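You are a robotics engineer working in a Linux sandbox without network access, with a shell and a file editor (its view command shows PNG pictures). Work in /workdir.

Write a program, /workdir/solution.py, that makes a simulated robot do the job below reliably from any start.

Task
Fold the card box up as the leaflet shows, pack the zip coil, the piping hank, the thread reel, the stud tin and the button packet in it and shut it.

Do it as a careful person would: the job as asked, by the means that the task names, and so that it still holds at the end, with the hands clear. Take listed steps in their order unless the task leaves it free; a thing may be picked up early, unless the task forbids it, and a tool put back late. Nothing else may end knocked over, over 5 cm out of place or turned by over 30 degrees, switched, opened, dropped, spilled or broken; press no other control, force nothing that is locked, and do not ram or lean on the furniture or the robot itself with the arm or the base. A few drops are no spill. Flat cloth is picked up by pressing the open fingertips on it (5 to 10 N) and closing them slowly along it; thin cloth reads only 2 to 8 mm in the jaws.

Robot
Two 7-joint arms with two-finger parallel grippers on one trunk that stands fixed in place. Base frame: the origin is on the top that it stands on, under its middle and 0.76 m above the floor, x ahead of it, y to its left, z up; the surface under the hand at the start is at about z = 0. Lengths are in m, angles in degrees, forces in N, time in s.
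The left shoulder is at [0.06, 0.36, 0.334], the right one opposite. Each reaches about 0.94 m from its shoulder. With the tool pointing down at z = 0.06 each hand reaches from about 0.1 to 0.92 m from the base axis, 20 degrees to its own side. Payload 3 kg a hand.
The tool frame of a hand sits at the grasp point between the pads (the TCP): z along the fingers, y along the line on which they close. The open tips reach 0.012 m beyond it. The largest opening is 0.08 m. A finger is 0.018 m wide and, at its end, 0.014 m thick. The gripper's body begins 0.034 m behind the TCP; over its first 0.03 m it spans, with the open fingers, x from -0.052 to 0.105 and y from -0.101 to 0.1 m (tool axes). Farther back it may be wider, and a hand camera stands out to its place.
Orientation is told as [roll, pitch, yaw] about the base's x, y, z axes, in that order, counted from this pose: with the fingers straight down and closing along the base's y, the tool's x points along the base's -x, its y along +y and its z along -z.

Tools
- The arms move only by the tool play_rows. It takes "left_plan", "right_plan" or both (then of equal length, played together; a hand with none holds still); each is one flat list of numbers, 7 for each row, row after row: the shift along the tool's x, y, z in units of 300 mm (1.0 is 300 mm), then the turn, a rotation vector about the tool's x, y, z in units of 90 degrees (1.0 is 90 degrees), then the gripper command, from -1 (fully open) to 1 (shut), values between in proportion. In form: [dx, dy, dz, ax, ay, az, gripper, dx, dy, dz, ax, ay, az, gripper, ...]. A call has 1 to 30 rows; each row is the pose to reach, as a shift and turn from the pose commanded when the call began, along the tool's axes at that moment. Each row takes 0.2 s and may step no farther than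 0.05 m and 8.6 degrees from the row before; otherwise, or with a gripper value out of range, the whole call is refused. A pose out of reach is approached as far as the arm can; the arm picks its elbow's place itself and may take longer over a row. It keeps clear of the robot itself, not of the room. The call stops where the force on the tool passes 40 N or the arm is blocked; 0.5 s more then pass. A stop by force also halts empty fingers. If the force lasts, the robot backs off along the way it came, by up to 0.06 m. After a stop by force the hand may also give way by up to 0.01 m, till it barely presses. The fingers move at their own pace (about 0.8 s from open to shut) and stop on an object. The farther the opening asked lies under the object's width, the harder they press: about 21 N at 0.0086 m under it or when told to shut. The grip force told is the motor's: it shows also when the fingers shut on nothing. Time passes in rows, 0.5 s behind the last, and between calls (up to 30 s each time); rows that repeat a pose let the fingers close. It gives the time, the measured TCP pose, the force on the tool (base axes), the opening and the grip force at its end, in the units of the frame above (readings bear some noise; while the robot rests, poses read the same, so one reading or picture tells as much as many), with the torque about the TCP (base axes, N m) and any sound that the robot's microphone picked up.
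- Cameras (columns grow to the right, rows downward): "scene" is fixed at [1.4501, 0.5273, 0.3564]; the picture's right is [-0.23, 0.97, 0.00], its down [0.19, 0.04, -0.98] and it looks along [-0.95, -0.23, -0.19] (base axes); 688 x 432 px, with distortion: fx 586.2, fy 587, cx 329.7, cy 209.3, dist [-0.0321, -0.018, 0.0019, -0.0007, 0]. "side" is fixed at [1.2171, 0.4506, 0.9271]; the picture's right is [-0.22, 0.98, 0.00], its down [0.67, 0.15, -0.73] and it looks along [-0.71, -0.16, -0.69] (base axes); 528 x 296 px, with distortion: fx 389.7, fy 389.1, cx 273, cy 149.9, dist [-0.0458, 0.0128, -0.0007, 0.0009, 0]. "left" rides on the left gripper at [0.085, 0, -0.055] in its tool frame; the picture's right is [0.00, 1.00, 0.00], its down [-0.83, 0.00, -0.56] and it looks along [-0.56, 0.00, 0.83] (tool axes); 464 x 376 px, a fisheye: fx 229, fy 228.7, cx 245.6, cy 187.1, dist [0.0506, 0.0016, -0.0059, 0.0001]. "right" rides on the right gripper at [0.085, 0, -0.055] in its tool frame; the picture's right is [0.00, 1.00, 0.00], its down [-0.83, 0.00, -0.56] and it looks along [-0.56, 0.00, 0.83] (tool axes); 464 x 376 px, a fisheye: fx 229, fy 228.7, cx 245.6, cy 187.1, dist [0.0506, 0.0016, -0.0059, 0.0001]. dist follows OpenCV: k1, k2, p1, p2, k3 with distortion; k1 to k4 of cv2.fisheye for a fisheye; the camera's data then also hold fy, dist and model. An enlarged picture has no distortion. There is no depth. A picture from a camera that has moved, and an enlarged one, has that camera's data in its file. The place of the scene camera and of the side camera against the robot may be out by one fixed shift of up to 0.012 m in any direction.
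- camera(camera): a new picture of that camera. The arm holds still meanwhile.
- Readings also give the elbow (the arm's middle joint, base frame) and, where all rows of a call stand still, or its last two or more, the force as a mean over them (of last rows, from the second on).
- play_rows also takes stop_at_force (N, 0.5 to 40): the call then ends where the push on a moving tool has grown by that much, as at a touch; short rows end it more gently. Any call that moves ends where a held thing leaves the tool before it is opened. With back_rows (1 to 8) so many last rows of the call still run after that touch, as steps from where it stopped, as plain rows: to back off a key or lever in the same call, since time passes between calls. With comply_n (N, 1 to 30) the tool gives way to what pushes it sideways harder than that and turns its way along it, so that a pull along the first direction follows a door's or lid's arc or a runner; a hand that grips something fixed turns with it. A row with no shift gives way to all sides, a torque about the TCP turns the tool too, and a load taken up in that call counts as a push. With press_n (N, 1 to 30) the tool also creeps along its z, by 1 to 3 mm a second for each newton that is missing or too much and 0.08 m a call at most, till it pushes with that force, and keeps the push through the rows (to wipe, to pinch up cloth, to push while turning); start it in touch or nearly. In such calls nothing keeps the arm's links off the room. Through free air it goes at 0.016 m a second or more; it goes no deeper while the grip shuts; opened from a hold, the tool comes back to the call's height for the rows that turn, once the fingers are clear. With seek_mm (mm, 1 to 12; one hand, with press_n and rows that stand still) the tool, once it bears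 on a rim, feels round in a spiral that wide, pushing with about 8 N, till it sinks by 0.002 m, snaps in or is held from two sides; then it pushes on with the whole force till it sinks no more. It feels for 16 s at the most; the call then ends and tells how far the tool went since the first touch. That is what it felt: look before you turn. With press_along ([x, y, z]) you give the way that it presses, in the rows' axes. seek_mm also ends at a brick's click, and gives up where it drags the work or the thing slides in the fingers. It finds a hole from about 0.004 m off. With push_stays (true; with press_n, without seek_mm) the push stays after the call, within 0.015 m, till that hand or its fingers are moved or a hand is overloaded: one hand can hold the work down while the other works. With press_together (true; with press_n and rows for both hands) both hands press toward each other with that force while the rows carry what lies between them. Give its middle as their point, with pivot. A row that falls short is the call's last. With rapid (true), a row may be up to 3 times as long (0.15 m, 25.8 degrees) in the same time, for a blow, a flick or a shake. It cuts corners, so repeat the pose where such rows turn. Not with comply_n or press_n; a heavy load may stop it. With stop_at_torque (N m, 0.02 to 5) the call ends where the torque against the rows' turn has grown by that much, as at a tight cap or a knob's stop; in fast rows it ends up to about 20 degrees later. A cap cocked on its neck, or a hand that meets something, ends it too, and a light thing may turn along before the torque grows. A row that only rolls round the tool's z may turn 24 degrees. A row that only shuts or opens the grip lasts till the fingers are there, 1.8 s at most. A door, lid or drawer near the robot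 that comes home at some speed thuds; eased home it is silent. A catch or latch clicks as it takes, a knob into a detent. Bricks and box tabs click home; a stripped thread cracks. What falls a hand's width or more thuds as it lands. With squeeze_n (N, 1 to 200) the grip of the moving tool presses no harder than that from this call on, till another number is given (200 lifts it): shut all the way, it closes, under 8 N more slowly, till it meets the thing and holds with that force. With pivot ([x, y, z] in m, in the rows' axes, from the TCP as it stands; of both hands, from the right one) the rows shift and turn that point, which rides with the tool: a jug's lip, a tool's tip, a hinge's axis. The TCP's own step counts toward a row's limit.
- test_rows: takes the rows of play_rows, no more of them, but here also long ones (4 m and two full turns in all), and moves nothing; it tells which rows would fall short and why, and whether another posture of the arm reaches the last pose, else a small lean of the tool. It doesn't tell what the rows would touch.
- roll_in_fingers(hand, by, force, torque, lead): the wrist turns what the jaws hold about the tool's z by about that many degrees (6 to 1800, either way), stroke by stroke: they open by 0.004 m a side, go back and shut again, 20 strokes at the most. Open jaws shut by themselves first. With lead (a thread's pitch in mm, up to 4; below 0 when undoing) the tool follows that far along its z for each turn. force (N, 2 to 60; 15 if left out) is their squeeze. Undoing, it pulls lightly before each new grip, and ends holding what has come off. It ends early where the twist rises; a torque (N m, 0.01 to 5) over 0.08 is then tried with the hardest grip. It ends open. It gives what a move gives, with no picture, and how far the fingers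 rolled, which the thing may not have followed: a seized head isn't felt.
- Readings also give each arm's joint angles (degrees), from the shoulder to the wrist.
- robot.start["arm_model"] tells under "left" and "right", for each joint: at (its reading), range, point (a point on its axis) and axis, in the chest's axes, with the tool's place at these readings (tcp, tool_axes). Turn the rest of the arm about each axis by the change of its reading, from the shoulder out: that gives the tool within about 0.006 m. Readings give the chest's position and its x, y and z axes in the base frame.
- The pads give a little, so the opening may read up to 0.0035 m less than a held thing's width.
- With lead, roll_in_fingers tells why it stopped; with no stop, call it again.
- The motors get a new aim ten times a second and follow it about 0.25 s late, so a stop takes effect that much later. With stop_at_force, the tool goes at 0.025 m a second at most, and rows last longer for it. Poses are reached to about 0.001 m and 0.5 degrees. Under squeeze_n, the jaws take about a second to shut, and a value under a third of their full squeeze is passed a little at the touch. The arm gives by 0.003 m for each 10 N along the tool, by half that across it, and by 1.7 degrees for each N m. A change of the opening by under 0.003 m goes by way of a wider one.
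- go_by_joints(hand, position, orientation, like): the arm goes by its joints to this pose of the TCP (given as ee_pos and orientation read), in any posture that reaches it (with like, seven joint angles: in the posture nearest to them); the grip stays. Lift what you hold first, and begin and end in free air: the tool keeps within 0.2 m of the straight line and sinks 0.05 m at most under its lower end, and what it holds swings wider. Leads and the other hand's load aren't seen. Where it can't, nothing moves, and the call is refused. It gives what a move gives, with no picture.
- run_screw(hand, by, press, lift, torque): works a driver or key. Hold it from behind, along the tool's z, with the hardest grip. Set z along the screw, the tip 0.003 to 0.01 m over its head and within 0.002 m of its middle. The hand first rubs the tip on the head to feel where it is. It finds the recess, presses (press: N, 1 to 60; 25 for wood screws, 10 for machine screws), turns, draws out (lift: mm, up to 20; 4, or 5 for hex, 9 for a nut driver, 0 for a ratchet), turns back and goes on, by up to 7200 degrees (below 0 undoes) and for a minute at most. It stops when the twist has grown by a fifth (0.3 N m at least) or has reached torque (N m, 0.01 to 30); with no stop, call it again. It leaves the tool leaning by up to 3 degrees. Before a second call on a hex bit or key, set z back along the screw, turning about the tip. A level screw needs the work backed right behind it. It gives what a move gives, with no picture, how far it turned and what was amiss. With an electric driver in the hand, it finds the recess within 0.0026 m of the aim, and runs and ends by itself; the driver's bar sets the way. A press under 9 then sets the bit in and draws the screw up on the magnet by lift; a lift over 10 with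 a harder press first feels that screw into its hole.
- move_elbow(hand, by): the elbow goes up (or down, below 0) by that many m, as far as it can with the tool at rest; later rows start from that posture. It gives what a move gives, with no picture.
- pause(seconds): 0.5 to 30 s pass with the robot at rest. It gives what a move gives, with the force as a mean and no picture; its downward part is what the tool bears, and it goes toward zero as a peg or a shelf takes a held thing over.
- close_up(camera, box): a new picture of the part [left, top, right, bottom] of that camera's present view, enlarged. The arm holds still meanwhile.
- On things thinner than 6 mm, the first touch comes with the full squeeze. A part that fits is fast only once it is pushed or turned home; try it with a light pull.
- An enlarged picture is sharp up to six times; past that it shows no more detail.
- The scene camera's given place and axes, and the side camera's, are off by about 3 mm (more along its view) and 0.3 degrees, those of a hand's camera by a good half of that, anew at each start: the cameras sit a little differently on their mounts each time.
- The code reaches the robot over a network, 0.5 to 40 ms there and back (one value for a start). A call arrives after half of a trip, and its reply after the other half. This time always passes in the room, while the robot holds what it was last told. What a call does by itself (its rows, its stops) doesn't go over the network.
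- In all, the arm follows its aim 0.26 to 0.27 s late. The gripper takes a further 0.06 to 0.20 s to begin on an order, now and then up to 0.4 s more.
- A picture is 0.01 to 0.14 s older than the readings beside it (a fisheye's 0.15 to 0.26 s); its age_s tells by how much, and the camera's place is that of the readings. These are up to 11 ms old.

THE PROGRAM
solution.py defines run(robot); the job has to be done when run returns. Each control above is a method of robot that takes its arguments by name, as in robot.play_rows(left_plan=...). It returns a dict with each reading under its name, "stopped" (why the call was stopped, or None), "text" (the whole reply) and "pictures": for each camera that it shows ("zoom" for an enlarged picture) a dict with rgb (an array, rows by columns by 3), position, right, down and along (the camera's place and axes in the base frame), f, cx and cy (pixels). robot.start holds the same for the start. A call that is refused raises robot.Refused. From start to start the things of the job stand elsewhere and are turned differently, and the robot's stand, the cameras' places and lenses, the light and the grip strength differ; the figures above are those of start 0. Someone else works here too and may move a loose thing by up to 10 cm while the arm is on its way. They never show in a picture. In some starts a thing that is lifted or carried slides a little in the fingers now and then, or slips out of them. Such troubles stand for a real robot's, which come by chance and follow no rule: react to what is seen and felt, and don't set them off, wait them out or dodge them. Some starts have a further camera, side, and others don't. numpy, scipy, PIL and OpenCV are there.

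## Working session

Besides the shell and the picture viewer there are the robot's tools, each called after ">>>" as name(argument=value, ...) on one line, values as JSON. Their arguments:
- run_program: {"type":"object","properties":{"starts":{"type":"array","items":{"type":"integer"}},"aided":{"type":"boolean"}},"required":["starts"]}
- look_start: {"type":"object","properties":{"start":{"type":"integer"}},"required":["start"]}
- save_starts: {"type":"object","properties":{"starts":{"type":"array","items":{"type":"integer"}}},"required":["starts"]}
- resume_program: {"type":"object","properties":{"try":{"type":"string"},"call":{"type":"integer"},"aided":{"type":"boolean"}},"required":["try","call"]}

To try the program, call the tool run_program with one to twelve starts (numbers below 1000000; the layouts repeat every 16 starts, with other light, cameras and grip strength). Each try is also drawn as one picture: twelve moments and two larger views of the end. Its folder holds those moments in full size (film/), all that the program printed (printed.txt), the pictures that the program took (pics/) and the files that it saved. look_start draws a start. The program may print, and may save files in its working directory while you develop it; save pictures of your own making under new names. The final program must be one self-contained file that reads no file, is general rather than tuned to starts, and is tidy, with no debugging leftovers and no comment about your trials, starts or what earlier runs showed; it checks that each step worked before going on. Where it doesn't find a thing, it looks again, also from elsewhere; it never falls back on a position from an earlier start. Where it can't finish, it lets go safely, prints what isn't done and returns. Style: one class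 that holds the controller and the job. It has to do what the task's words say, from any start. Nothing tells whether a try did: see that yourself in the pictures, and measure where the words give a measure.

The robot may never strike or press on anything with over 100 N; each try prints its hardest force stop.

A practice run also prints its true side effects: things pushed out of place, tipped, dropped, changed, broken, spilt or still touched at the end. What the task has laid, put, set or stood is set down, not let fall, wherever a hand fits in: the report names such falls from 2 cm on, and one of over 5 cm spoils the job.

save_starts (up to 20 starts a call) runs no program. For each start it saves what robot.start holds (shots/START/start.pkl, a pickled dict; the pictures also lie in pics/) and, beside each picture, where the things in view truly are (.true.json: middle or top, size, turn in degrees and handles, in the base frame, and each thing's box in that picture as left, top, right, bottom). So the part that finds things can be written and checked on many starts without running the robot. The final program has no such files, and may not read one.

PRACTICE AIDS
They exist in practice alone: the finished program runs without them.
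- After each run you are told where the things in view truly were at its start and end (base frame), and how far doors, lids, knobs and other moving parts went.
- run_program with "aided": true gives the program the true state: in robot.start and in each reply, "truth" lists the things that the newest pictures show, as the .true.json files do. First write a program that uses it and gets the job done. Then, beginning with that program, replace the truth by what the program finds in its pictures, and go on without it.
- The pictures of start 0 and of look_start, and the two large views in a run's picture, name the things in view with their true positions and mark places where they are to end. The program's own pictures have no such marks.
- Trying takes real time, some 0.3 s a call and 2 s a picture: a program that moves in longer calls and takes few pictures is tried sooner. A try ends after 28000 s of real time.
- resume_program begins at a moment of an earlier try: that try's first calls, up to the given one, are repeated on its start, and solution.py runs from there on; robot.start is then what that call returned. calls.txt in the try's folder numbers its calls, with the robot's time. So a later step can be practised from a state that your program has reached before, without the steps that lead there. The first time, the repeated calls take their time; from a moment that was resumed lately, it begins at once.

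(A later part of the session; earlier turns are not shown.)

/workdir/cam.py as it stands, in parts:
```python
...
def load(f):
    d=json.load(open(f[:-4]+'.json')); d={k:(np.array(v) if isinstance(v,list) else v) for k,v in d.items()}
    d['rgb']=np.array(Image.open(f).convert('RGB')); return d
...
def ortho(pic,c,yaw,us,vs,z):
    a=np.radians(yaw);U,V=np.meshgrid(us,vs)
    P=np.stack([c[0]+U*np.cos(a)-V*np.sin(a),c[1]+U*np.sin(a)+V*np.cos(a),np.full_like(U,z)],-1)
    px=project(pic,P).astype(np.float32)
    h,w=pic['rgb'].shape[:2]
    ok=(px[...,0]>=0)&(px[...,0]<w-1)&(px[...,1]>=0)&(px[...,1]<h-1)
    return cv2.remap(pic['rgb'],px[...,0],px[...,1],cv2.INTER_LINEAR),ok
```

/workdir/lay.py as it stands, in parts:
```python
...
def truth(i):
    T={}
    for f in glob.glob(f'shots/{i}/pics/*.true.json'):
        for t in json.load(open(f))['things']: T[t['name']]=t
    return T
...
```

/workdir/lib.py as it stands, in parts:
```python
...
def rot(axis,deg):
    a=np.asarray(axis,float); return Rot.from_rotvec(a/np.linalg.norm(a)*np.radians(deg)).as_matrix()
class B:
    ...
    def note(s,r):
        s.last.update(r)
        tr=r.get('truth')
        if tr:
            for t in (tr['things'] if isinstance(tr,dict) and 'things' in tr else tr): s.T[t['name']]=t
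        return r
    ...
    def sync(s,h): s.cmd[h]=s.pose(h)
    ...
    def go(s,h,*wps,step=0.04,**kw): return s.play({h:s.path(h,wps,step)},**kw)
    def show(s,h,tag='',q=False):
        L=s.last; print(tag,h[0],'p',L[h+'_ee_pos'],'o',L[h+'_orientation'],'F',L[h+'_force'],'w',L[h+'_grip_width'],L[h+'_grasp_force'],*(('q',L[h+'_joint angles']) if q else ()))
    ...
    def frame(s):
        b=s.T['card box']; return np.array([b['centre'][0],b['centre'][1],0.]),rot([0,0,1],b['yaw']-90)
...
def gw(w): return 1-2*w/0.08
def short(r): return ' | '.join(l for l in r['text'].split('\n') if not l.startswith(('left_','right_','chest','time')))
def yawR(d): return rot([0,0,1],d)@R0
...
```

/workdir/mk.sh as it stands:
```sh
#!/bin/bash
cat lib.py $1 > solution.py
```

View /workdir/w/lay.png

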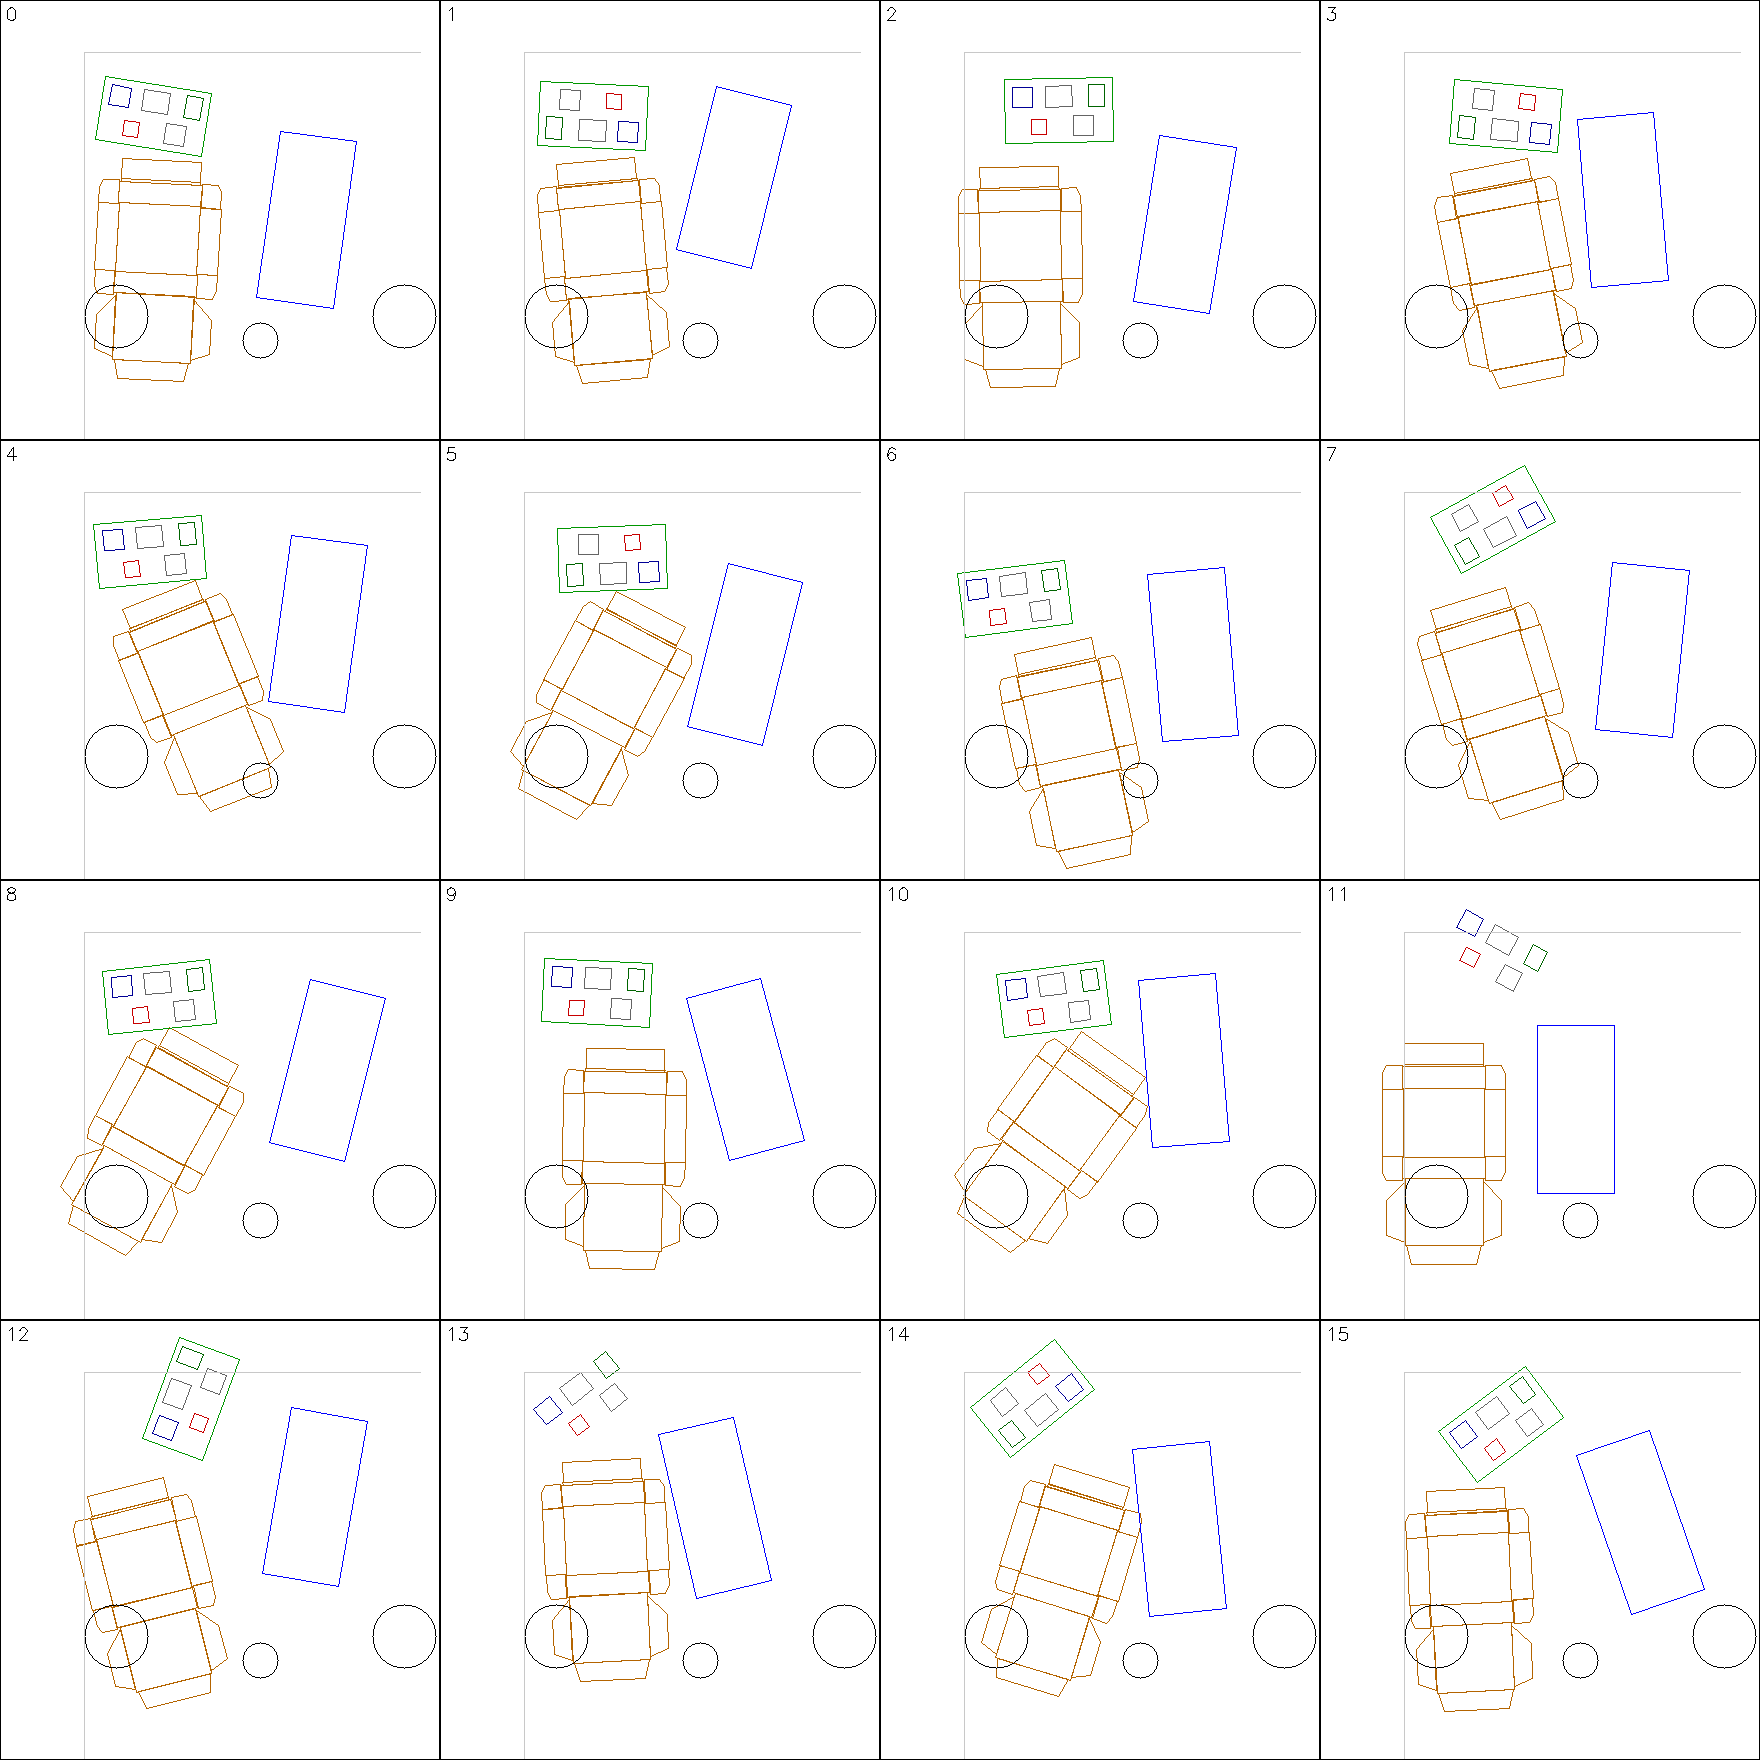

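```bash
cd /workdir && cat runs/017_start4/printed.txt | cut -c1-260; python3 - <<'EOF'
from lay import *
import collections
D=collections.defaultdict(list)
for i in range(16):
    T=truth(i); b=T['card box']; a=np.radians(b['yaw']-90); c=np.array(b['centre'][:2]); F=np.array([[np.cos(a),np.sin(a)],[-np.sin(a),np.cos(a)]])
    for n,t in T.items():
        if 'pivot' in t and n.startswith('card'):
            D[n].append(np.r_[F@(np.array(t['pivot'][:2])-c),F@(np.array(t['centre'][:2])-c),F@(np.array(t['handles'][0][:2])-c) if 'handles' in t else [0,0],t['shut_open'][0]/1e3]*1e3)
for n,v in sorted(D.items()): print(n,len(v),np.mean(v,0).round(1),np.std(v,0).round(1)[:2])
EOF
```

```text
 box [0.282, 0.168, 0.002] 111.0 0 {'right side': 20.3}
rolled r p [0.3108, 0.2909, 0.0347] o [-32.8, 0.3, -159.1] F [0.2, 2.3, 14.7] w 0.0502 5.8
 box [0.281, 0.174, 0.002] 111.0 0 {'right side': 74.6}
released box [0.284, 0.155, 0.002] 109.0 0 {'right side': 34.6}
STOP stopped in row 1 (right hand): the arm was blocked (forearm on something outside); the com
pinch r p [0.3076, 0.3023, 0.0931] o [-32.8, 0.5, -159.0] F [0.5, 0.3, 0.2] w 0.0 21.4
 box [0.283, 0.168, 0.002] 108.0 0 {'right side': 34.5}
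90 r p [0.3068, 0.2692, 0.0406] o [0.0, -0.4, -161.1] F [1.5, 0.8, 0.0] w 0.0 21.5
   T [0.03, 0.03, -0.01]
 box [0.283, 0.168, 0.002] 108.0 0 {'right side': 34.5}
105 r p [0.31, 0.2598, 0.0391] o [-14.8, -0.6, -161.0] F [-0.2, -0.1, -0.7] w 0.0 21.3
   T [0.01, -0.03, -0.03]
 box [0.283, 0.168, 0.002] 108.0 0 {'right side': 34.5}
120 r p [0.3147, 0.2516, 0.0391] o [-29.9, -0.2, -160.9] F [-0.2, 0.1, -0.7] w 0.0 21.2
   T [0.01, 0.02, 0.0]
 box [0.283, 0.168, 0.002] 108.0 0 {'right side': 34.5}
110 r p [0.3117, 0.2564, 0.0377] o [-19.8, -0.3, -161.0] F [1.1, 0.1, 1.6] w 0.0 21.4
   T [0.0, 0.0, -0.02]
 box [0.283, 0.168, 0.002] 108.0 0 {'right side': 34.5}
100 r p [0.31, 0.263, 0.0395] o [-9.8, -0.7, -161.1] F [-0.1, 1.0, -0.1] w 0.0 21.8
   T [0.02, 0.0, -0.03]
 box [0.283, 0.168, 0.002] 108.0 0 {'right side': 34.5}
90 r p [0.3076, 0.269, 0.0399] o [0.0, -0.4, -161.2] F [-0.9, 0.8, -0.3] w 0.0 22.0
   T [0.02, 0.0, -0.02]
 box [0.283, 0.168, 0.002] 108.0 0 {'right side': 34.5}
released box [0.283, 0.168, 0.002] 108.0 0 {'right side': 34.5}
 r p [0.3076, 0.269, 0.0398] o [0.0, -0.4, -161.2] F [-0.7, -0.5, -0.8] w 0.0398 0.1
   T [0.02, 0.02, -0.03]
card box back wall 1 [ -87.    0. -114.    0.    0.    0.   90.] [0. 0.]
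card box front wall 13 [8.660e+01 2.000e-01 1.132e+02 1.000e-01 0.000e+00 0.000e+00 9.000e+01] [0.3 0.4]
card box inner wall 16 [1.464e+02 3.000e-01 1.725e+02 2.000e-01 1.907e+02 1.000e-01 9.000e+01] [0.4 0.9]
card box left front ear 12 [  83.3 -128.6  112.7 -127.7  135.3 -117.1   90. ] [0.7 0.6]
card box left side 6 [ 1.000e-01 -1.012e+02  1.000e-01 -1.282e+02  0.000e+00  0.000e+00
  9.000e+01] [0.5 0.2]
card box right back ear 7 [ -83.4  128.8 -112.6  127.9 -135.1  123.9   90. ] [1.  0.8]
card box right front ear 16 [ 83.  128.7 112.3 128.1 135.  124.1  90. ] [0.9 0.4]
card box right lid wing 1 [-221.8   96.  -225.7  116.6 -237.4  132.8   90. ] [0. 0.]
card box right side 12 [-1.000e-01  1.014e+02 -3.000e-01  1.281e+02  0.000e+00  0.000e+00
  9.000e+01] [0.6 0.5]
card box wall top 13 [139.5   0.3 143.2   0.3   0.    0.   90. ] [0.4 0.8]
```

View /workdir/runs/017_start4/film.png

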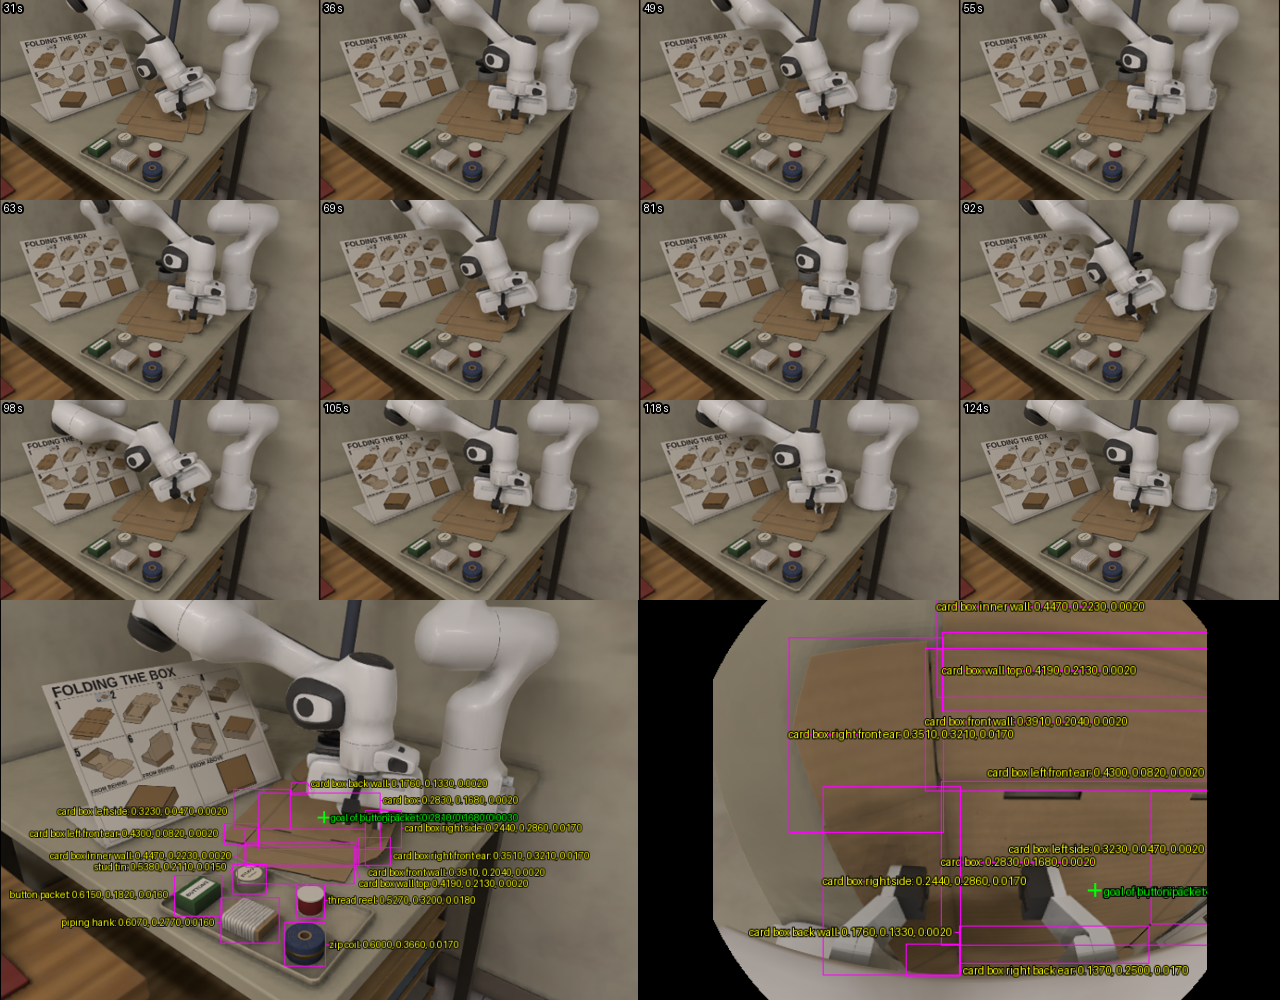

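```bash
cd /workdir && sed -n 44,54p runs/017_start4/calls.txt; cat > e.py <<'EOF'
def run(robot):
    b=B(robot); h='right'
    b.note(robot.camera(camera='side')); b.ang()
    print('elbow',b.last['right_elbow'])
    b.go(h,(b.cmd[h][0]+[0,0,0.05],))
    r=b.note(robot.move_elbow(hand=h,by=0.2)); print(short(r)[:200],b.last['right_elbow']); b.sync(h)
    c,F=b.frame()
    P=lambda u,v,z: c+F@np.array([u,v,z])
    def ang(): return b.T['card box right side']['now']
    th=ang(); ax=F[:,0]
    def at(t,d=0.036,u=0.06):
        Q=rot(ax,t-90); return P(u,0.1015,0.0015)+Q@np.array([0,0,d]),Q@F@yawR(180)
    R=at(90)[1]; p=P(0.06,0.1015+0.025,0.03)
    b.go(h,(p+[0,0,0.06],R,gw(0.07)),(p,None,None,0.01)); print('elbow',b.last['right_elbow'])
    b.go(h,(None,None,1),squeeze_n=200); b.show(h,'pinch'); b.ang()
    c,F=b.frame()
    b.note(robot.close_up(camera='scene',box=[330,180,470,290]))
    b.go(h,(b.cmd[h][0]+[0,0,0.01],),step=0.003); b.show(h,'up'); b.ang()
EOF
./mk.sh e.py
```

```text
44 77.6 s play_rows
45 77.6 s camera
46 80.8 s play_rows
47 92.2 s play_rows
48 92.2 s close_up
49 93.0 s play_rows
50 93.7 s play_rows
51 94.6 s play_rows
52 95.5 s play_rows
53 97.2 s play_rows
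54 98.3 s play_rows
```

>>> resume_program(try="runs/017_start4", call=52, aided=true)

```text
start 4: the program ran to its end; ended at 105 s after 7 calls; force stops 0; side effects: kit box right side is still touched; picture: runs/018_start4/film.png
truly, at the start (base frame, m): card box middle [0.279, 0.179, 0.002], turned 112.0 degrees; zip coil middle [0.6, 0.366, 0.017], turned -175.0 degrees; card box inside top [0.278, 0.178, 0.003], turned 112.0 degrees; piping hank middle [0.607, 0.276, 0.016], turned -175.0 degrees; thread reel middle [0.527, 0.32, 0.018], turned -175.0 degrees; stud tin middle [0.538, 0.211, 0.015], turned -175.0 degrees; button packet middle [0.615, 0.182, 0.016], turned -175.0 degrees; card box right front ear middle [0.335, 0.34, 0.002], turned to -0.0 degrees (shut 90.0, open 0.0); card box inner wall middle [0.439, 0.245, 0.002], turned to -0.0 degrees (shut 90.0, open 0.0); card box wall top middle [0.412, 0.233, 0.002], turned to -0.0 degrees (shut 90.0, open 0.0); card box front wall middle [0.384, 0.222, 0.002], turned to -0.0 degrees (shut 90.0, open 0.0); card box right side middle [0.231, 0.297, 0.002], turned to 0.0 degrees (shut 90.0, open 0.0); leaflet middle [0.391, -0.145, 0.133], turned 172.0 degrees; card box left front ear middle [0.432, 0.103, 0.002], turned to -0.0 degrees (shut 90.0, open 0.0); notions tray middle [0.571, 0.274, 0.006], turned -175.0 degrees; iron heat dial middle [0.92, -0.035, 0.087], turned to 0.0 degrees (shut 0.0, open 270.0)
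truly, at the end (base frame, m): card box middle [0.285, 0.156, 0.002], turned 109.0 degrees; zip coil middle [0.6, 0.366, 0.017], turned -175.0 degrees; card box inside top [0.284, 0.155, 0.003], turned 109.0 degrees; piping hank middle [0.607, 0.277, 0.016], turned -175.0 degrees; thread reel middle [0.527, 0.32, 0.018], turned -175.0 degrees; stud tin middle [0.538, 0.211, 0.015], turned -175.0 degrees; button packet middle [0.615, 0.182, 0.016], turned -175.0 degrees; card box right front ear middle [0.354, 0.302, 0.024], turned to 0.0 degrees (shut 90.0, open 0.0); card box right side middle [0.248, 0.265, 0.024], turned to 58.1 degrees (shut 90.0, open 0.0); card box front wall middle [0.393, 0.193, 0.002], turned to 0.2 degrees (shut 90.0, open 0.0); card box wall top middle [0.421, 0.202, 0.002], turned to -0.0 degrees (shut 90.0, open 0.0); card box right back ear middle [0.141, 0.229, 0.024], turned to 0.0 degrees (shut 90.0, open 0.0); card box inner wall middle [0.449, 0.212, 0.002], turned to -0.0 degrees (shut 90.0, open 0.0); card box back wall middle [0.178, 0.119, 0.002], turned to 0.0 degrees (shut 90.0, open 0.0); card box left front ear middle [0.433, 0.071, 0.002], turned to 0.1 degrees (shut 90.0, open 0.0); card box left side middle [0.327, 0.035, 0.002], turned to 0.0 degrees (shut 90.0, open 0.0)
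truly, parts that move: card box right front ear turns from 90 (shut) to 0 (open) degrees: -0 at the start, -0 to -0 on the way, 0 at the end; card box inner wall turns from 90 (shut) to 0 (open) degrees: -0 at the start, -0 to -0 on the way, -0 at the end; card box wall top turns from 90 (shut) to 0 (open) degrees: -0 at the start, -0 to -0 on the way, -0 at the end; card box front wall turns from 90 (shut) to 0 (open) degrees: -0 at the start, -0 to 0.2 on the way, 0.2 at the end; card box right side turns from 90 (shut) to 0 (open) degrees: 0 at the start, 0 to 74.6 on the way, 58.1 at the end; card box left front ear turns from 90 (shut) to 0 (open) degrees: -0 at the start, -0 to 0.1 on the way, 0.1 at the end; iron heat dial turns from 0 (shut) to 270 (open) degrees: 0 at the start, 0 to 0 on the way, 0 at the end; card box right back ear turns from 90 (shut) to 0 (open) degrees: 0 at the start, 0 to 0 on the way, 0 at the end
 box [0.284, 0.154, 0.002] 109.0 0 {'right side': 34.6}
elbow [0.3192, -0.1972, 0.4516]
right hand out of reach, approached as far as the arm can: row 1 [0.2004, -0.1536, 0.5433]
elbow [0.1887, -0.0923, 0.4722]
pinch r p [0.3012, 0.2943, 0.0361] o [0.8, 0.4, -161.1] F [-0.1, -2.5, 11.2] w 0.0161 31.4
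 box [0.287, 0.15, 0.002] 109.0 0 {'right side': 43.5}
up r p [0.3013, 0.2936, 0.0448] o [0.9, 0.5, -161.0] F [1.5, -2.4, 8.0] w 0.0097 30.9
 box [0.285, 0.156, 0.002] 109.0 0 {'right side': 58.1}
```

```bash
cd /workdir && cat >> lib.py <<'EOF'
def moment(b,h,pt,ax):
    L=b.last; return float((np.array(L[h+'_torque'])+np.cross(np.array(L[h+'_ee_pos'])-pt,L[h+'_force']))@ax)
EOF
cat > e.py <<'EOF'
def run(robot):
    b=B(robot); h='right'; b.g[h]=1
    b.note(robot.camera(camera='right')); b.ang()
    c,F=b.frame()
    P=lambda u,v,z: c+F@np.array([u,v,z])
    def ang(): return b.T['card box right side']['now']
    ax=F[:,0]; H=P(0,0.1015,0.0015)
    u=(b.cmd[h][0]-c)@ax; print('u',u, F.T@(b.cmd[h][0]-H))
    def rep(t):
        b.note(robot.pause(seconds=0.6)); c2,F2=b.frame(); L=b.last
        print(t,'ang',ang(),'M %.3f'%moment(b,h,c2+F2@[0,0.1015,0.0015],ax),'F',(F.T@L[h+'_force']).round(1),'w',L[h+'_grip_width'],L[h+'_grasp_force'],'box',(F.T@(c2-c)).round(3)[:2],b.T['card box']['centre'][2],b.T['card box']['tilt'])
    rep('0')
    def at(t,d,hand=None):
        Q=rot(ax,t-90); return P(u,0.1015,0.0015)+Q@np.array([0,0,d]),rot(ax,(t if hand is None else hand)-90)@F@yawR(180)
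    d=np.linalg.norm((F.T@(b.cmd[h][0]-H))[1:])-0.002; print('d',d)
    for t in (70,80,90):
        b.go(h,at(t,d,90),step=0.003); rep(t)
    t0=90
    for tt in (100,110,120,128):
        b.go(h,*[at(a,d) for a in np.linspace(t0,tt,4)],step=0.005); rep(tt); t0=tt
    b.note(robot.close_up(camera='scene',box=[330,180,470,290]))
    for tt in (120,110,100,90,80):
        b.go(h,*[at(a,d) for a in np.linspace(t0,tt,4)],step=0.005); rep(tt); t0=tt
    b.go(h,(None,None,gw(0.04))); rep('released'); print(b.last['right_elbow'])
EOF
./mk.sh e.py
```

```text
(no output)
```

>>> resume_program(try="runs/018_start4", call=59, aided=true)

```text
start 4: the program ran to its end; ended at 137 s after 29 calls; force stops 0; side effects: none; picture: runs/019_start4/film.png
truly, at the start (base frame, m): card box middle [0.279, 0.179, 0.002], turned 112.0 degrees; zip coil middle [0.6, 0.366, 0.017], turned -175.0 degrees; card box inside top [0.278, 0.178, 0.003], turned 112.0 degrees; piping hank middle [0.607, 0.276, 0.016], turned -175.0 degrees; thread reel middle [0.527, 0.32, 0.018], turned -175.0 degrees; stud tin middle [0.538, 0.211, 0.015], turned -175.0 degrees; button packet middle [0.615, 0.182, 0.016], turned -175.0 degrees; card box right front ear middle [0.335, 0.34, 0.002], turned to -0.0 degrees (shut 90.0, open 0.0); card box inner wall middle [0.439, 0.245, 0.002], turned to -0.0 degrees (shut 90.0, open 0.0); card box wall top middle [0.412, 0.233, 0.002], turned to -0.0 degrees (shut 90.0, open 0.0); card box front wall middle [0.384, 0.222, 0.002], turned to -0.0 degrees (shut 90.0, open 0.0); card box right side middle [0.231, 0.297, 0.002], turned to 0.0 degrees (shut 90.0, open 0.0); leaflet middle [0.391, -0.145, 0.133], turned 172.0 degrees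; card box left front ear middle [0.432, 0.103, 0.002], turned to -0.0 degrees (shut 90.0, open 0.0); notions tray middle [0.571, 0.274, 0.006], turned -175.0 degrees; iron heat dial middle [0.92, -0.035, 0.087], turned to 0.0 degrees (shut 0.0, open 270.0)
truly, at the end (base frame, m): card box middle [0.285, 0.157, 0.002], turned 109.0 degrees; zip coil middle [0.6, 0.366, 0.017], turned -175.0 degrees; card box inside top [0.284, 0.157, 0.003], turned 109.0 degrees; piping hank middle [0.607, 0.277, 0.016], turned -175.0 degrees; thread reel middle [0.528, 0.32, 0.018], turned -175.0 degrees; stud tin middle [0.539, 0.211, 0.015], turned -175.0 degrees; button packet middle [0.615, 0.182, 0.016], turned -175.0 degrees; card box right front ear middle [0.357, 0.297, 0.027], turned to 0.0 degrees (shut 90.0, open 0.0); card box right side middle [0.25, 0.261, 0.027], turned to 72.5 degrees (shut 90.0, open 0.0); card box front wall middle [0.393, 0.194, 0.002], turned to 0.2 degrees (shut 90.0, open 0.0); card box wall top middle [0.421, 0.204, 0.002], turned to -0.0 degrees (shut 90.0, open 0.0); card box inner wall middle [0.449, 0.213, 0.002], turned to -0.0 degrees (shut 90.0, open 0.0); card box right back ear middle [0.143, 0.225, 0.027], turned to 0.0 degrees (shut 90.0, open 0.0); card box back wall middle [0.178, 0.121, 0.002], turned to -0.0 degrees (shut 90.0, open 0.0); card box left front ear middle [0.433, 0.073, 0.002], turned to 0.1 degrees (shut 90.0, open 0.0); card box left side middle [0.327, 0.036, 0.002], turned to 0.0 degrees (shut 90.0, open 0.0)
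truly, parts that move: card box right front ear turns from 90 (shut) to 0 (open) degrees: -0 at the start, -0 to -0 on the way, 0 at the end; card box inner wall turns from 90 (shut) to 0 (open) degrees: -0 at the start, -0 to -0 on the way, -0 at the end; card box wall top turns from 90 (shut) to 0 (open) degrees: -0 at the start, -0 to -0 on the way, -0 at the end; card box front wall turns from 90 (shut) to 0 (open) degrees: -0 at the start, -0 to 0.2 on the way, 0.2 at the end; card box right side turns from 90 (shut) to 0 (open) degrees: 0 at the start, 0 to 130 on the way, 72.5 at the end; card box left front ear turns from 90 (shut) to 0 (open) degrees: -0 at the start, -0 to 0.1 on the way, 0.1 at the end; iron heat dial turns from 0 (shut) to 270 (open) degrees: 0 at the start, 0 to 0 on the way, 0 at the end; card box right back ear turns from 90 (shut) to 0 (open) degrees: 0 at the start, 0 to 0 on the way, 0 at the end
 box [0.286, 0.154, 0.002] 109.0 0 {'right side': 56.1}
u 0.059880073164665724 [0.05988007 0.02510244 0.0424    ]
0 ang 56.2 M -0.116 F [ 0.7 -2.7  8.3] w 0.0101 30.9 box [0. 0.] 0.002 0
d 0.04727364711895186
70 ang 65.5 M -0.154 F [-0.4 -0.4 11.1] w 0.0076 31.1 box [0. 0.] 0.002 0
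80 ang 77.1 M -0.197 F [-1.1 -1.  12.2] w 0.0048 31.0 box [0. 0.] 0.002 0
90 ang 87.4 M -0.204 F [-2.7 -1.5 15.1] w 0.0027 30.7 box [0.    0.001] 0.002 0
100 ang 98.7 M -0.124 F [-1.7 -3.7 14.8] w 0.0023 31.2 box [0.    0.001] 0.002 0
110 ang 110.0 M -0.176 F [-1.6 -3.8 14.4] w 0.0023 31.3 box [0.    0.001] 0.002 0
120 ang 121.0 M -0.096 F [-2.3 -5.2 14.9] w 0.0024 30.9 box [0.001 0.002] 0.002 0
128 ang 129.9 M -0.083 F [-2.  -5.5 14.3] w 0.0025 30.9 box [0.001 0.002] 0.002 0
120 ang 122.2 M -0.102 F [-0.  -1.9 11.2] w 0.0025 31.4 box [0.001 0.005] 0.002 0
110 ang 111.6 M -0.046 F [-0.6 -2.  12.3] w 0.0025 30.3 box [0.001 0.005] 0.002 0
100 ang 101.9 M -0.078 F [ 0.3  0.9 12.3] w 0.0025 30.8 box [0.001 0.005] 0.002 0
90 ang 92.2 M -0.041 F [2.6 2.3 9.9] w 0.0025 31.6 box [0.001 0.005] 0.002 0
80 ang 81.4 M -0.019 F [ 0.3  2.7 11.4] w 0.0021 31.3 box [0.    0.004] 0.002 0
released ang 72.5 M -0.035 F [ 0.3 -0.1 -0.2] w 0.0402 0.0 box [0.    0.003] 0.002 0
[0.1741, -0.0921, 0.4799]
```

```bash
cd /workdir
cat > e.py <<'EOF'
def run(robot):
    b=B(robot); h='right'
    b.note(robot.camera(camera='right')); b.ang()
    c,F=b.frame()
    P=lambda u,v,z: c+F@np.array([u,v,z])
    def ang(): return b.T['card box right side']['now']
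    ax=F[:,0]; u=0.06
    def rep(t):
        c2,F2=b.frame(); L=b.last
        print(t,'ang',ang(),'F',(F.T@L[h+'_force']).round(1),'w',L[h+'_grip_width'],'box',(F.T@(c2-c)).round(3)[:2],b.T['card box']['tilt'])
    def at(t,d=0.045,hand=None):
        Q=rot(ax,t-90); return P(u,0.1015,0.0015)+Q@np.array([0,0,d]),rot(ax,(t if hand is None else hand)-90)@F@yawR(180)
    for hold in (0,0,25):
        t0=ang(); b.go(h,at(t0)); b.go(h,(None,None,1))
        b.go(h,*[at(a) for a in np.linspace(t0,128,9)]); rep('max')
        if hold: b.note(robot.pause(seconds=hold)); rep('held')
        b.go(h,*[at(a) for a in np.linspace(128,90,6)]); b.go(h,(None,None,gw(0.06))); rep('rel'); b.note(robot.pause(seconds=3)); rep('3s')
    b.go(h,(b.cmd[h][0]+[0,0,0.04],at(90)[1])); b.go(h,(None,None,1))
    for tmax in (150,175):
        c,F=b.frame(); t0=ang(); R=at(90)[1]
        def edge(t,dz=0): return (P(u,0.1015+0.053*np.cos(np.radians(t))+0.006*np.clip((t-110)/50,0,1),0.0015+0.053*np.sin(np.radians(t))+0.0123+dz),R)
        b.go(h,edge(t0,0.015)); b.go(h,edge(t0,-0.003),step=0.004); rep('on')
        for t1 in (100,125,tmax):
            b.go(h,*[edge(a,-0.003*np.clip((150-a)/40,-0.3,1)) for a in np.linspace(t0,t1,8)]); rep(t1); t0=t1
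        b.go(h,*[edge(a,0.002) for a in np.linspace(t0,100,8)],(edge(100,0.03)[0],)); rep('rel'); b.note(robot.pause(seconds=10)); rep('10s')
EOF
./mk.sh e.py; tail -1 runs/019_start4/calls.txt
```

```text
88 137.4 s pause
```

>>> resume_program(try="runs/019_start4", call=88, aided=true)

```text
start 4: the program ran to its end; ended at 243 s after 36 calls; force stops 0; side effects: none; picture: runs/020_start4/film.png
truly, at the start (base frame, m): card box middle [0.279, 0.179, 0.002], turned 112.0 degrees; zip coil middle [0.6, 0.366, 0.017], turned -175.0 degrees; card box inside top [0.278, 0.178, 0.003], turned 112.0 degrees; piping hank middle [0.607, 0.276, 0.016], turned -175.0 degrees; thread reel middle [0.527, 0.32, 0.018], turned -175.0 degrees; stud tin middle [0.538, 0.211, 0.015], turned -175.0 degrees; button packet middle [0.615, 0.182, 0.016], turned -175.0 degrees; card box right front ear middle [0.335, 0.34, 0.002], turned to -0.0 degrees (shut 90.0, open 0.0); card box inner wall middle [0.439, 0.245, 0.002], turned to -0.0 degrees (shut 90.0, open 0.0); card box wall top middle [0.412, 0.233, 0.002], turned to -0.0 degrees (shut 90.0, open 0.0); card box front wall middle [0.384, 0.222, 0.002], turned to -0.0 degrees (shut 90.0, open 0.0); card box right side middle [0.231, 0.297, 0.002], turned to 0.0 degrees (shut 90.0, open 0.0); leaflet middle [0.391, -0.145, 0.133], turned 172.0 degrees; card box left front ear middle [0.432, 0.103, 0.002], turned to -0.0 degrees (shut 90.0, open 0.0); notions tray middle [0.571, 0.274, 0.006], turned -175.0 degrees; iron heat dial middle [0.92, -0.035, 0.087], turned to 0.0 degrees (shut 0.0, open 270.0)
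truly, at the end (base frame, m): card box middle [0.262, 0.079, 0.002], turned 89.0 degrees; zip coil middle [0.601, 0.367, 0.017], turned -175.0 degrees; card box inside top [0.26, 0.079, 0.003], turned 89.0 degrees; piping hank middle [0.608, 0.278, 0.016], turned -175.0 degrees; thread reel middle [0.528, 0.321, 0.018], turned -175.0 degrees; stud tin middle [0.54, 0.211, 0.015], turned -175.0 degrees; button packet middle [0.616, 0.183, 0.016], turned -175.0 degrees; card box right front ear middle [0.376, 0.198, 0.02], turned to 0.0 degrees (shut 90.0, open 0.0); card box right side middle [0.264, 0.2, 0.02], turned to 44.4 degrees (shut 90.0, open 0.0); card box front wall middle [0.375, 0.078, 0.002], turned to 0.1 degrees (shut 90.0, open 0.0); card box wall top middle [0.405, 0.077, 0.002], turned to -0.0 degrees (shut 90.0, open 0.0); card box inner wall middle [0.434, 0.077, 0.002], turned to -0.0 degrees (shut 90.0, open 0.0); card box right back ear middle [0.151, 0.202, 0.02], turned to 0.0 degrees (shut 90.0, open 0.0); card box back wall middle [0.148, 0.081, 0.002], turned to 0.0 degrees (shut 90.0, open 0.0); card box left front ear middle [0.372, -0.05, 0.002], turned to 0.1 degrees (shut 90.0, open 0.0); card box left side middle [0.26, -0.049, 0.002], turned to 0.2 degrees (shut 90.0, open 0.0)
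truly, parts that move: card box right front ear turns from 90 (shut) to 0 (open) degrees: -0 at the start, -0 to -0 on the way, 0 at the end; card box inner wall turns from 90 (shut) to 0 (open) degrees: -0 at the start, -0 to -0 on the way, -0 at the end; card box wall top turns from 90 (shut) to 0 (open) degrees: -0 at the start, -0 to -0 on the way, -0 at the end; card box front wall turns from 90 (shut) to 0 (open) degrees: -0 at the start, -0 to 0.2 on the way, 0.1 at the end; card box right side turns from 90 (shut) to 0 (open) degrees: 0 at the start, 0 to 129.9 on the way, 44.4 at the end; card box left front ear turns from 90 (shut) to 0 (open) degrees: -0 at the start, -0 to 0.1 on the way, 0.1 at the end; iron heat dial turns from 0 (shut) to 270 (open) degrees: 0 at the start, 0 to 0 on the way, 0 at the end; card box right back ear turns from 90 (shut) to 0 (open) degrees: 0 at the start, 0 to 0 on the way, 0 at the end
 box [0.285, 0.157, 0.002] 109.0 0 {'right side': 72.5}
max ang 126.9 F [-0.4  1.3  2.6] w 0.0025 box [ 0.    -0.009] 0
rel ang 73.0 F [ 0.6 -0.8  0.3] w 0.0597 box [ 0.002 -0.005] 0
3s ang 73.0 F [-0.2  0.5  0.9] w 0.0597 box [ 0.002 -0.005] 0
max ang 127.2 F [-2.5 -1.1  6.2] w 0.0025 box [ 0.001 -0.007] 0
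rel ang 73.3 F [ 0.6 -0.3  0.4] w 0.0597 box [ 0.001 -0.003] 0
3s ang 73.3 F [-0.1  1.  -0.1] w 0.0597 box [ 0.001 -0.003] 0
max ang 127.5 F [0.2 3.6 7.5] w 0.0028 box [-0.    -0.007] 0
held ang 127.2 F [-0.5  3.5  8.4] w 0.0028 box [ 0.001 -0.008] 0
rel ang 74.4 F [ 0.9 -0.4 -0.9] w 0.06 box [-0.    -0.003] 0
3s ang 74.4 F [-0.5 -0.5 -0.1] w 0.06 box [-0.    -0.003] 0
on ang 68.6 F [-3.3  4.9 12.5] w 0.0001 box [-0.    -0.001] 0
100 ang 53.0 F [1.3 1.1 2.3] w 0.0001 box [-0.014 -0.03 ] 0
125 ang 39.7 F [-0.   2.1  1.4] w 0.0001 box [-0.028 -0.047] 0
150 ang 20.2 F [0.1 1.6 1.3] w 0.0001 box [-0.044 -0.06 ] 0
rel ang 44.4 F [-0.5  0.6 -1.3] w 0.0001 box [-0.04  -0.056] 0
10s ang 44.4 F [ 0.5  0.5 -1.1] w 0.0001 box [-0.04  -0.056] 0
on ang 29.3 F [0.3 1.6 1.6] w 0.0001 box [-0.004 -0.007] 0
100 ang 44.4 F [ 0.8 -1.   0. ] w 0.0001 box [-0.004 -0.009] 0
125 ang 44.4 F [-0.1 -0.2 -0.2] w 0.0001 box [-0.004 -0.009] 0
175 ang 44.4 F [ 1.6 -1.8  4.2] w 0.0001 box [-0.004 -0.009] 0
rel ang 44.4 F [-0.1  0.3 -0.4] w 0.0001 box [-0.004 -0.009] 0
10s ang 44.4 F [ 0.1 -0.3  0.3] w 0.0001 box [-0.004 -0.009] 0
```

```bash
cd /workdir
python3 - <<'EOF'
from cam import *
from lay import truth
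ims=[]
for i in range(16):
    p=load(f'shots/{i}/pics/000_side.png')
    us=np.arange(0.95,-0.2,-0.003); vs=np.arange(0.75,-0.45,-0.003)
    im,ok=ortho(p,[0,0],0,us,vs,0); im=im.transpose(1,0,2).copy(); im[~ok.T]=0
    im=np.clip(im*1.4,0,255).astype(np.uint8)
    for x in np.arange(0,0.9,0.2): cv2.line(im,(0,int((0.95-x)/0.003)),(8,int((0.95-x)/0.003)),(255,255,0))
    for y in np.arange(-0.4,0.7,0.2): cv2.line(im,(int((0.75-y)/0.003),0),(int((0.75-y)/0.003),8),(255,255,0))
    cv2.putText(im,str(i),(12,30),0,0.7,(255,255,0),2); ims.append(im)
Image.fromarray(np.vstack([np.hstack(ims[k*4:k*4+4]) for k in range(4)])).save('w/o.png')
EOF
```

```text
(no output)
```

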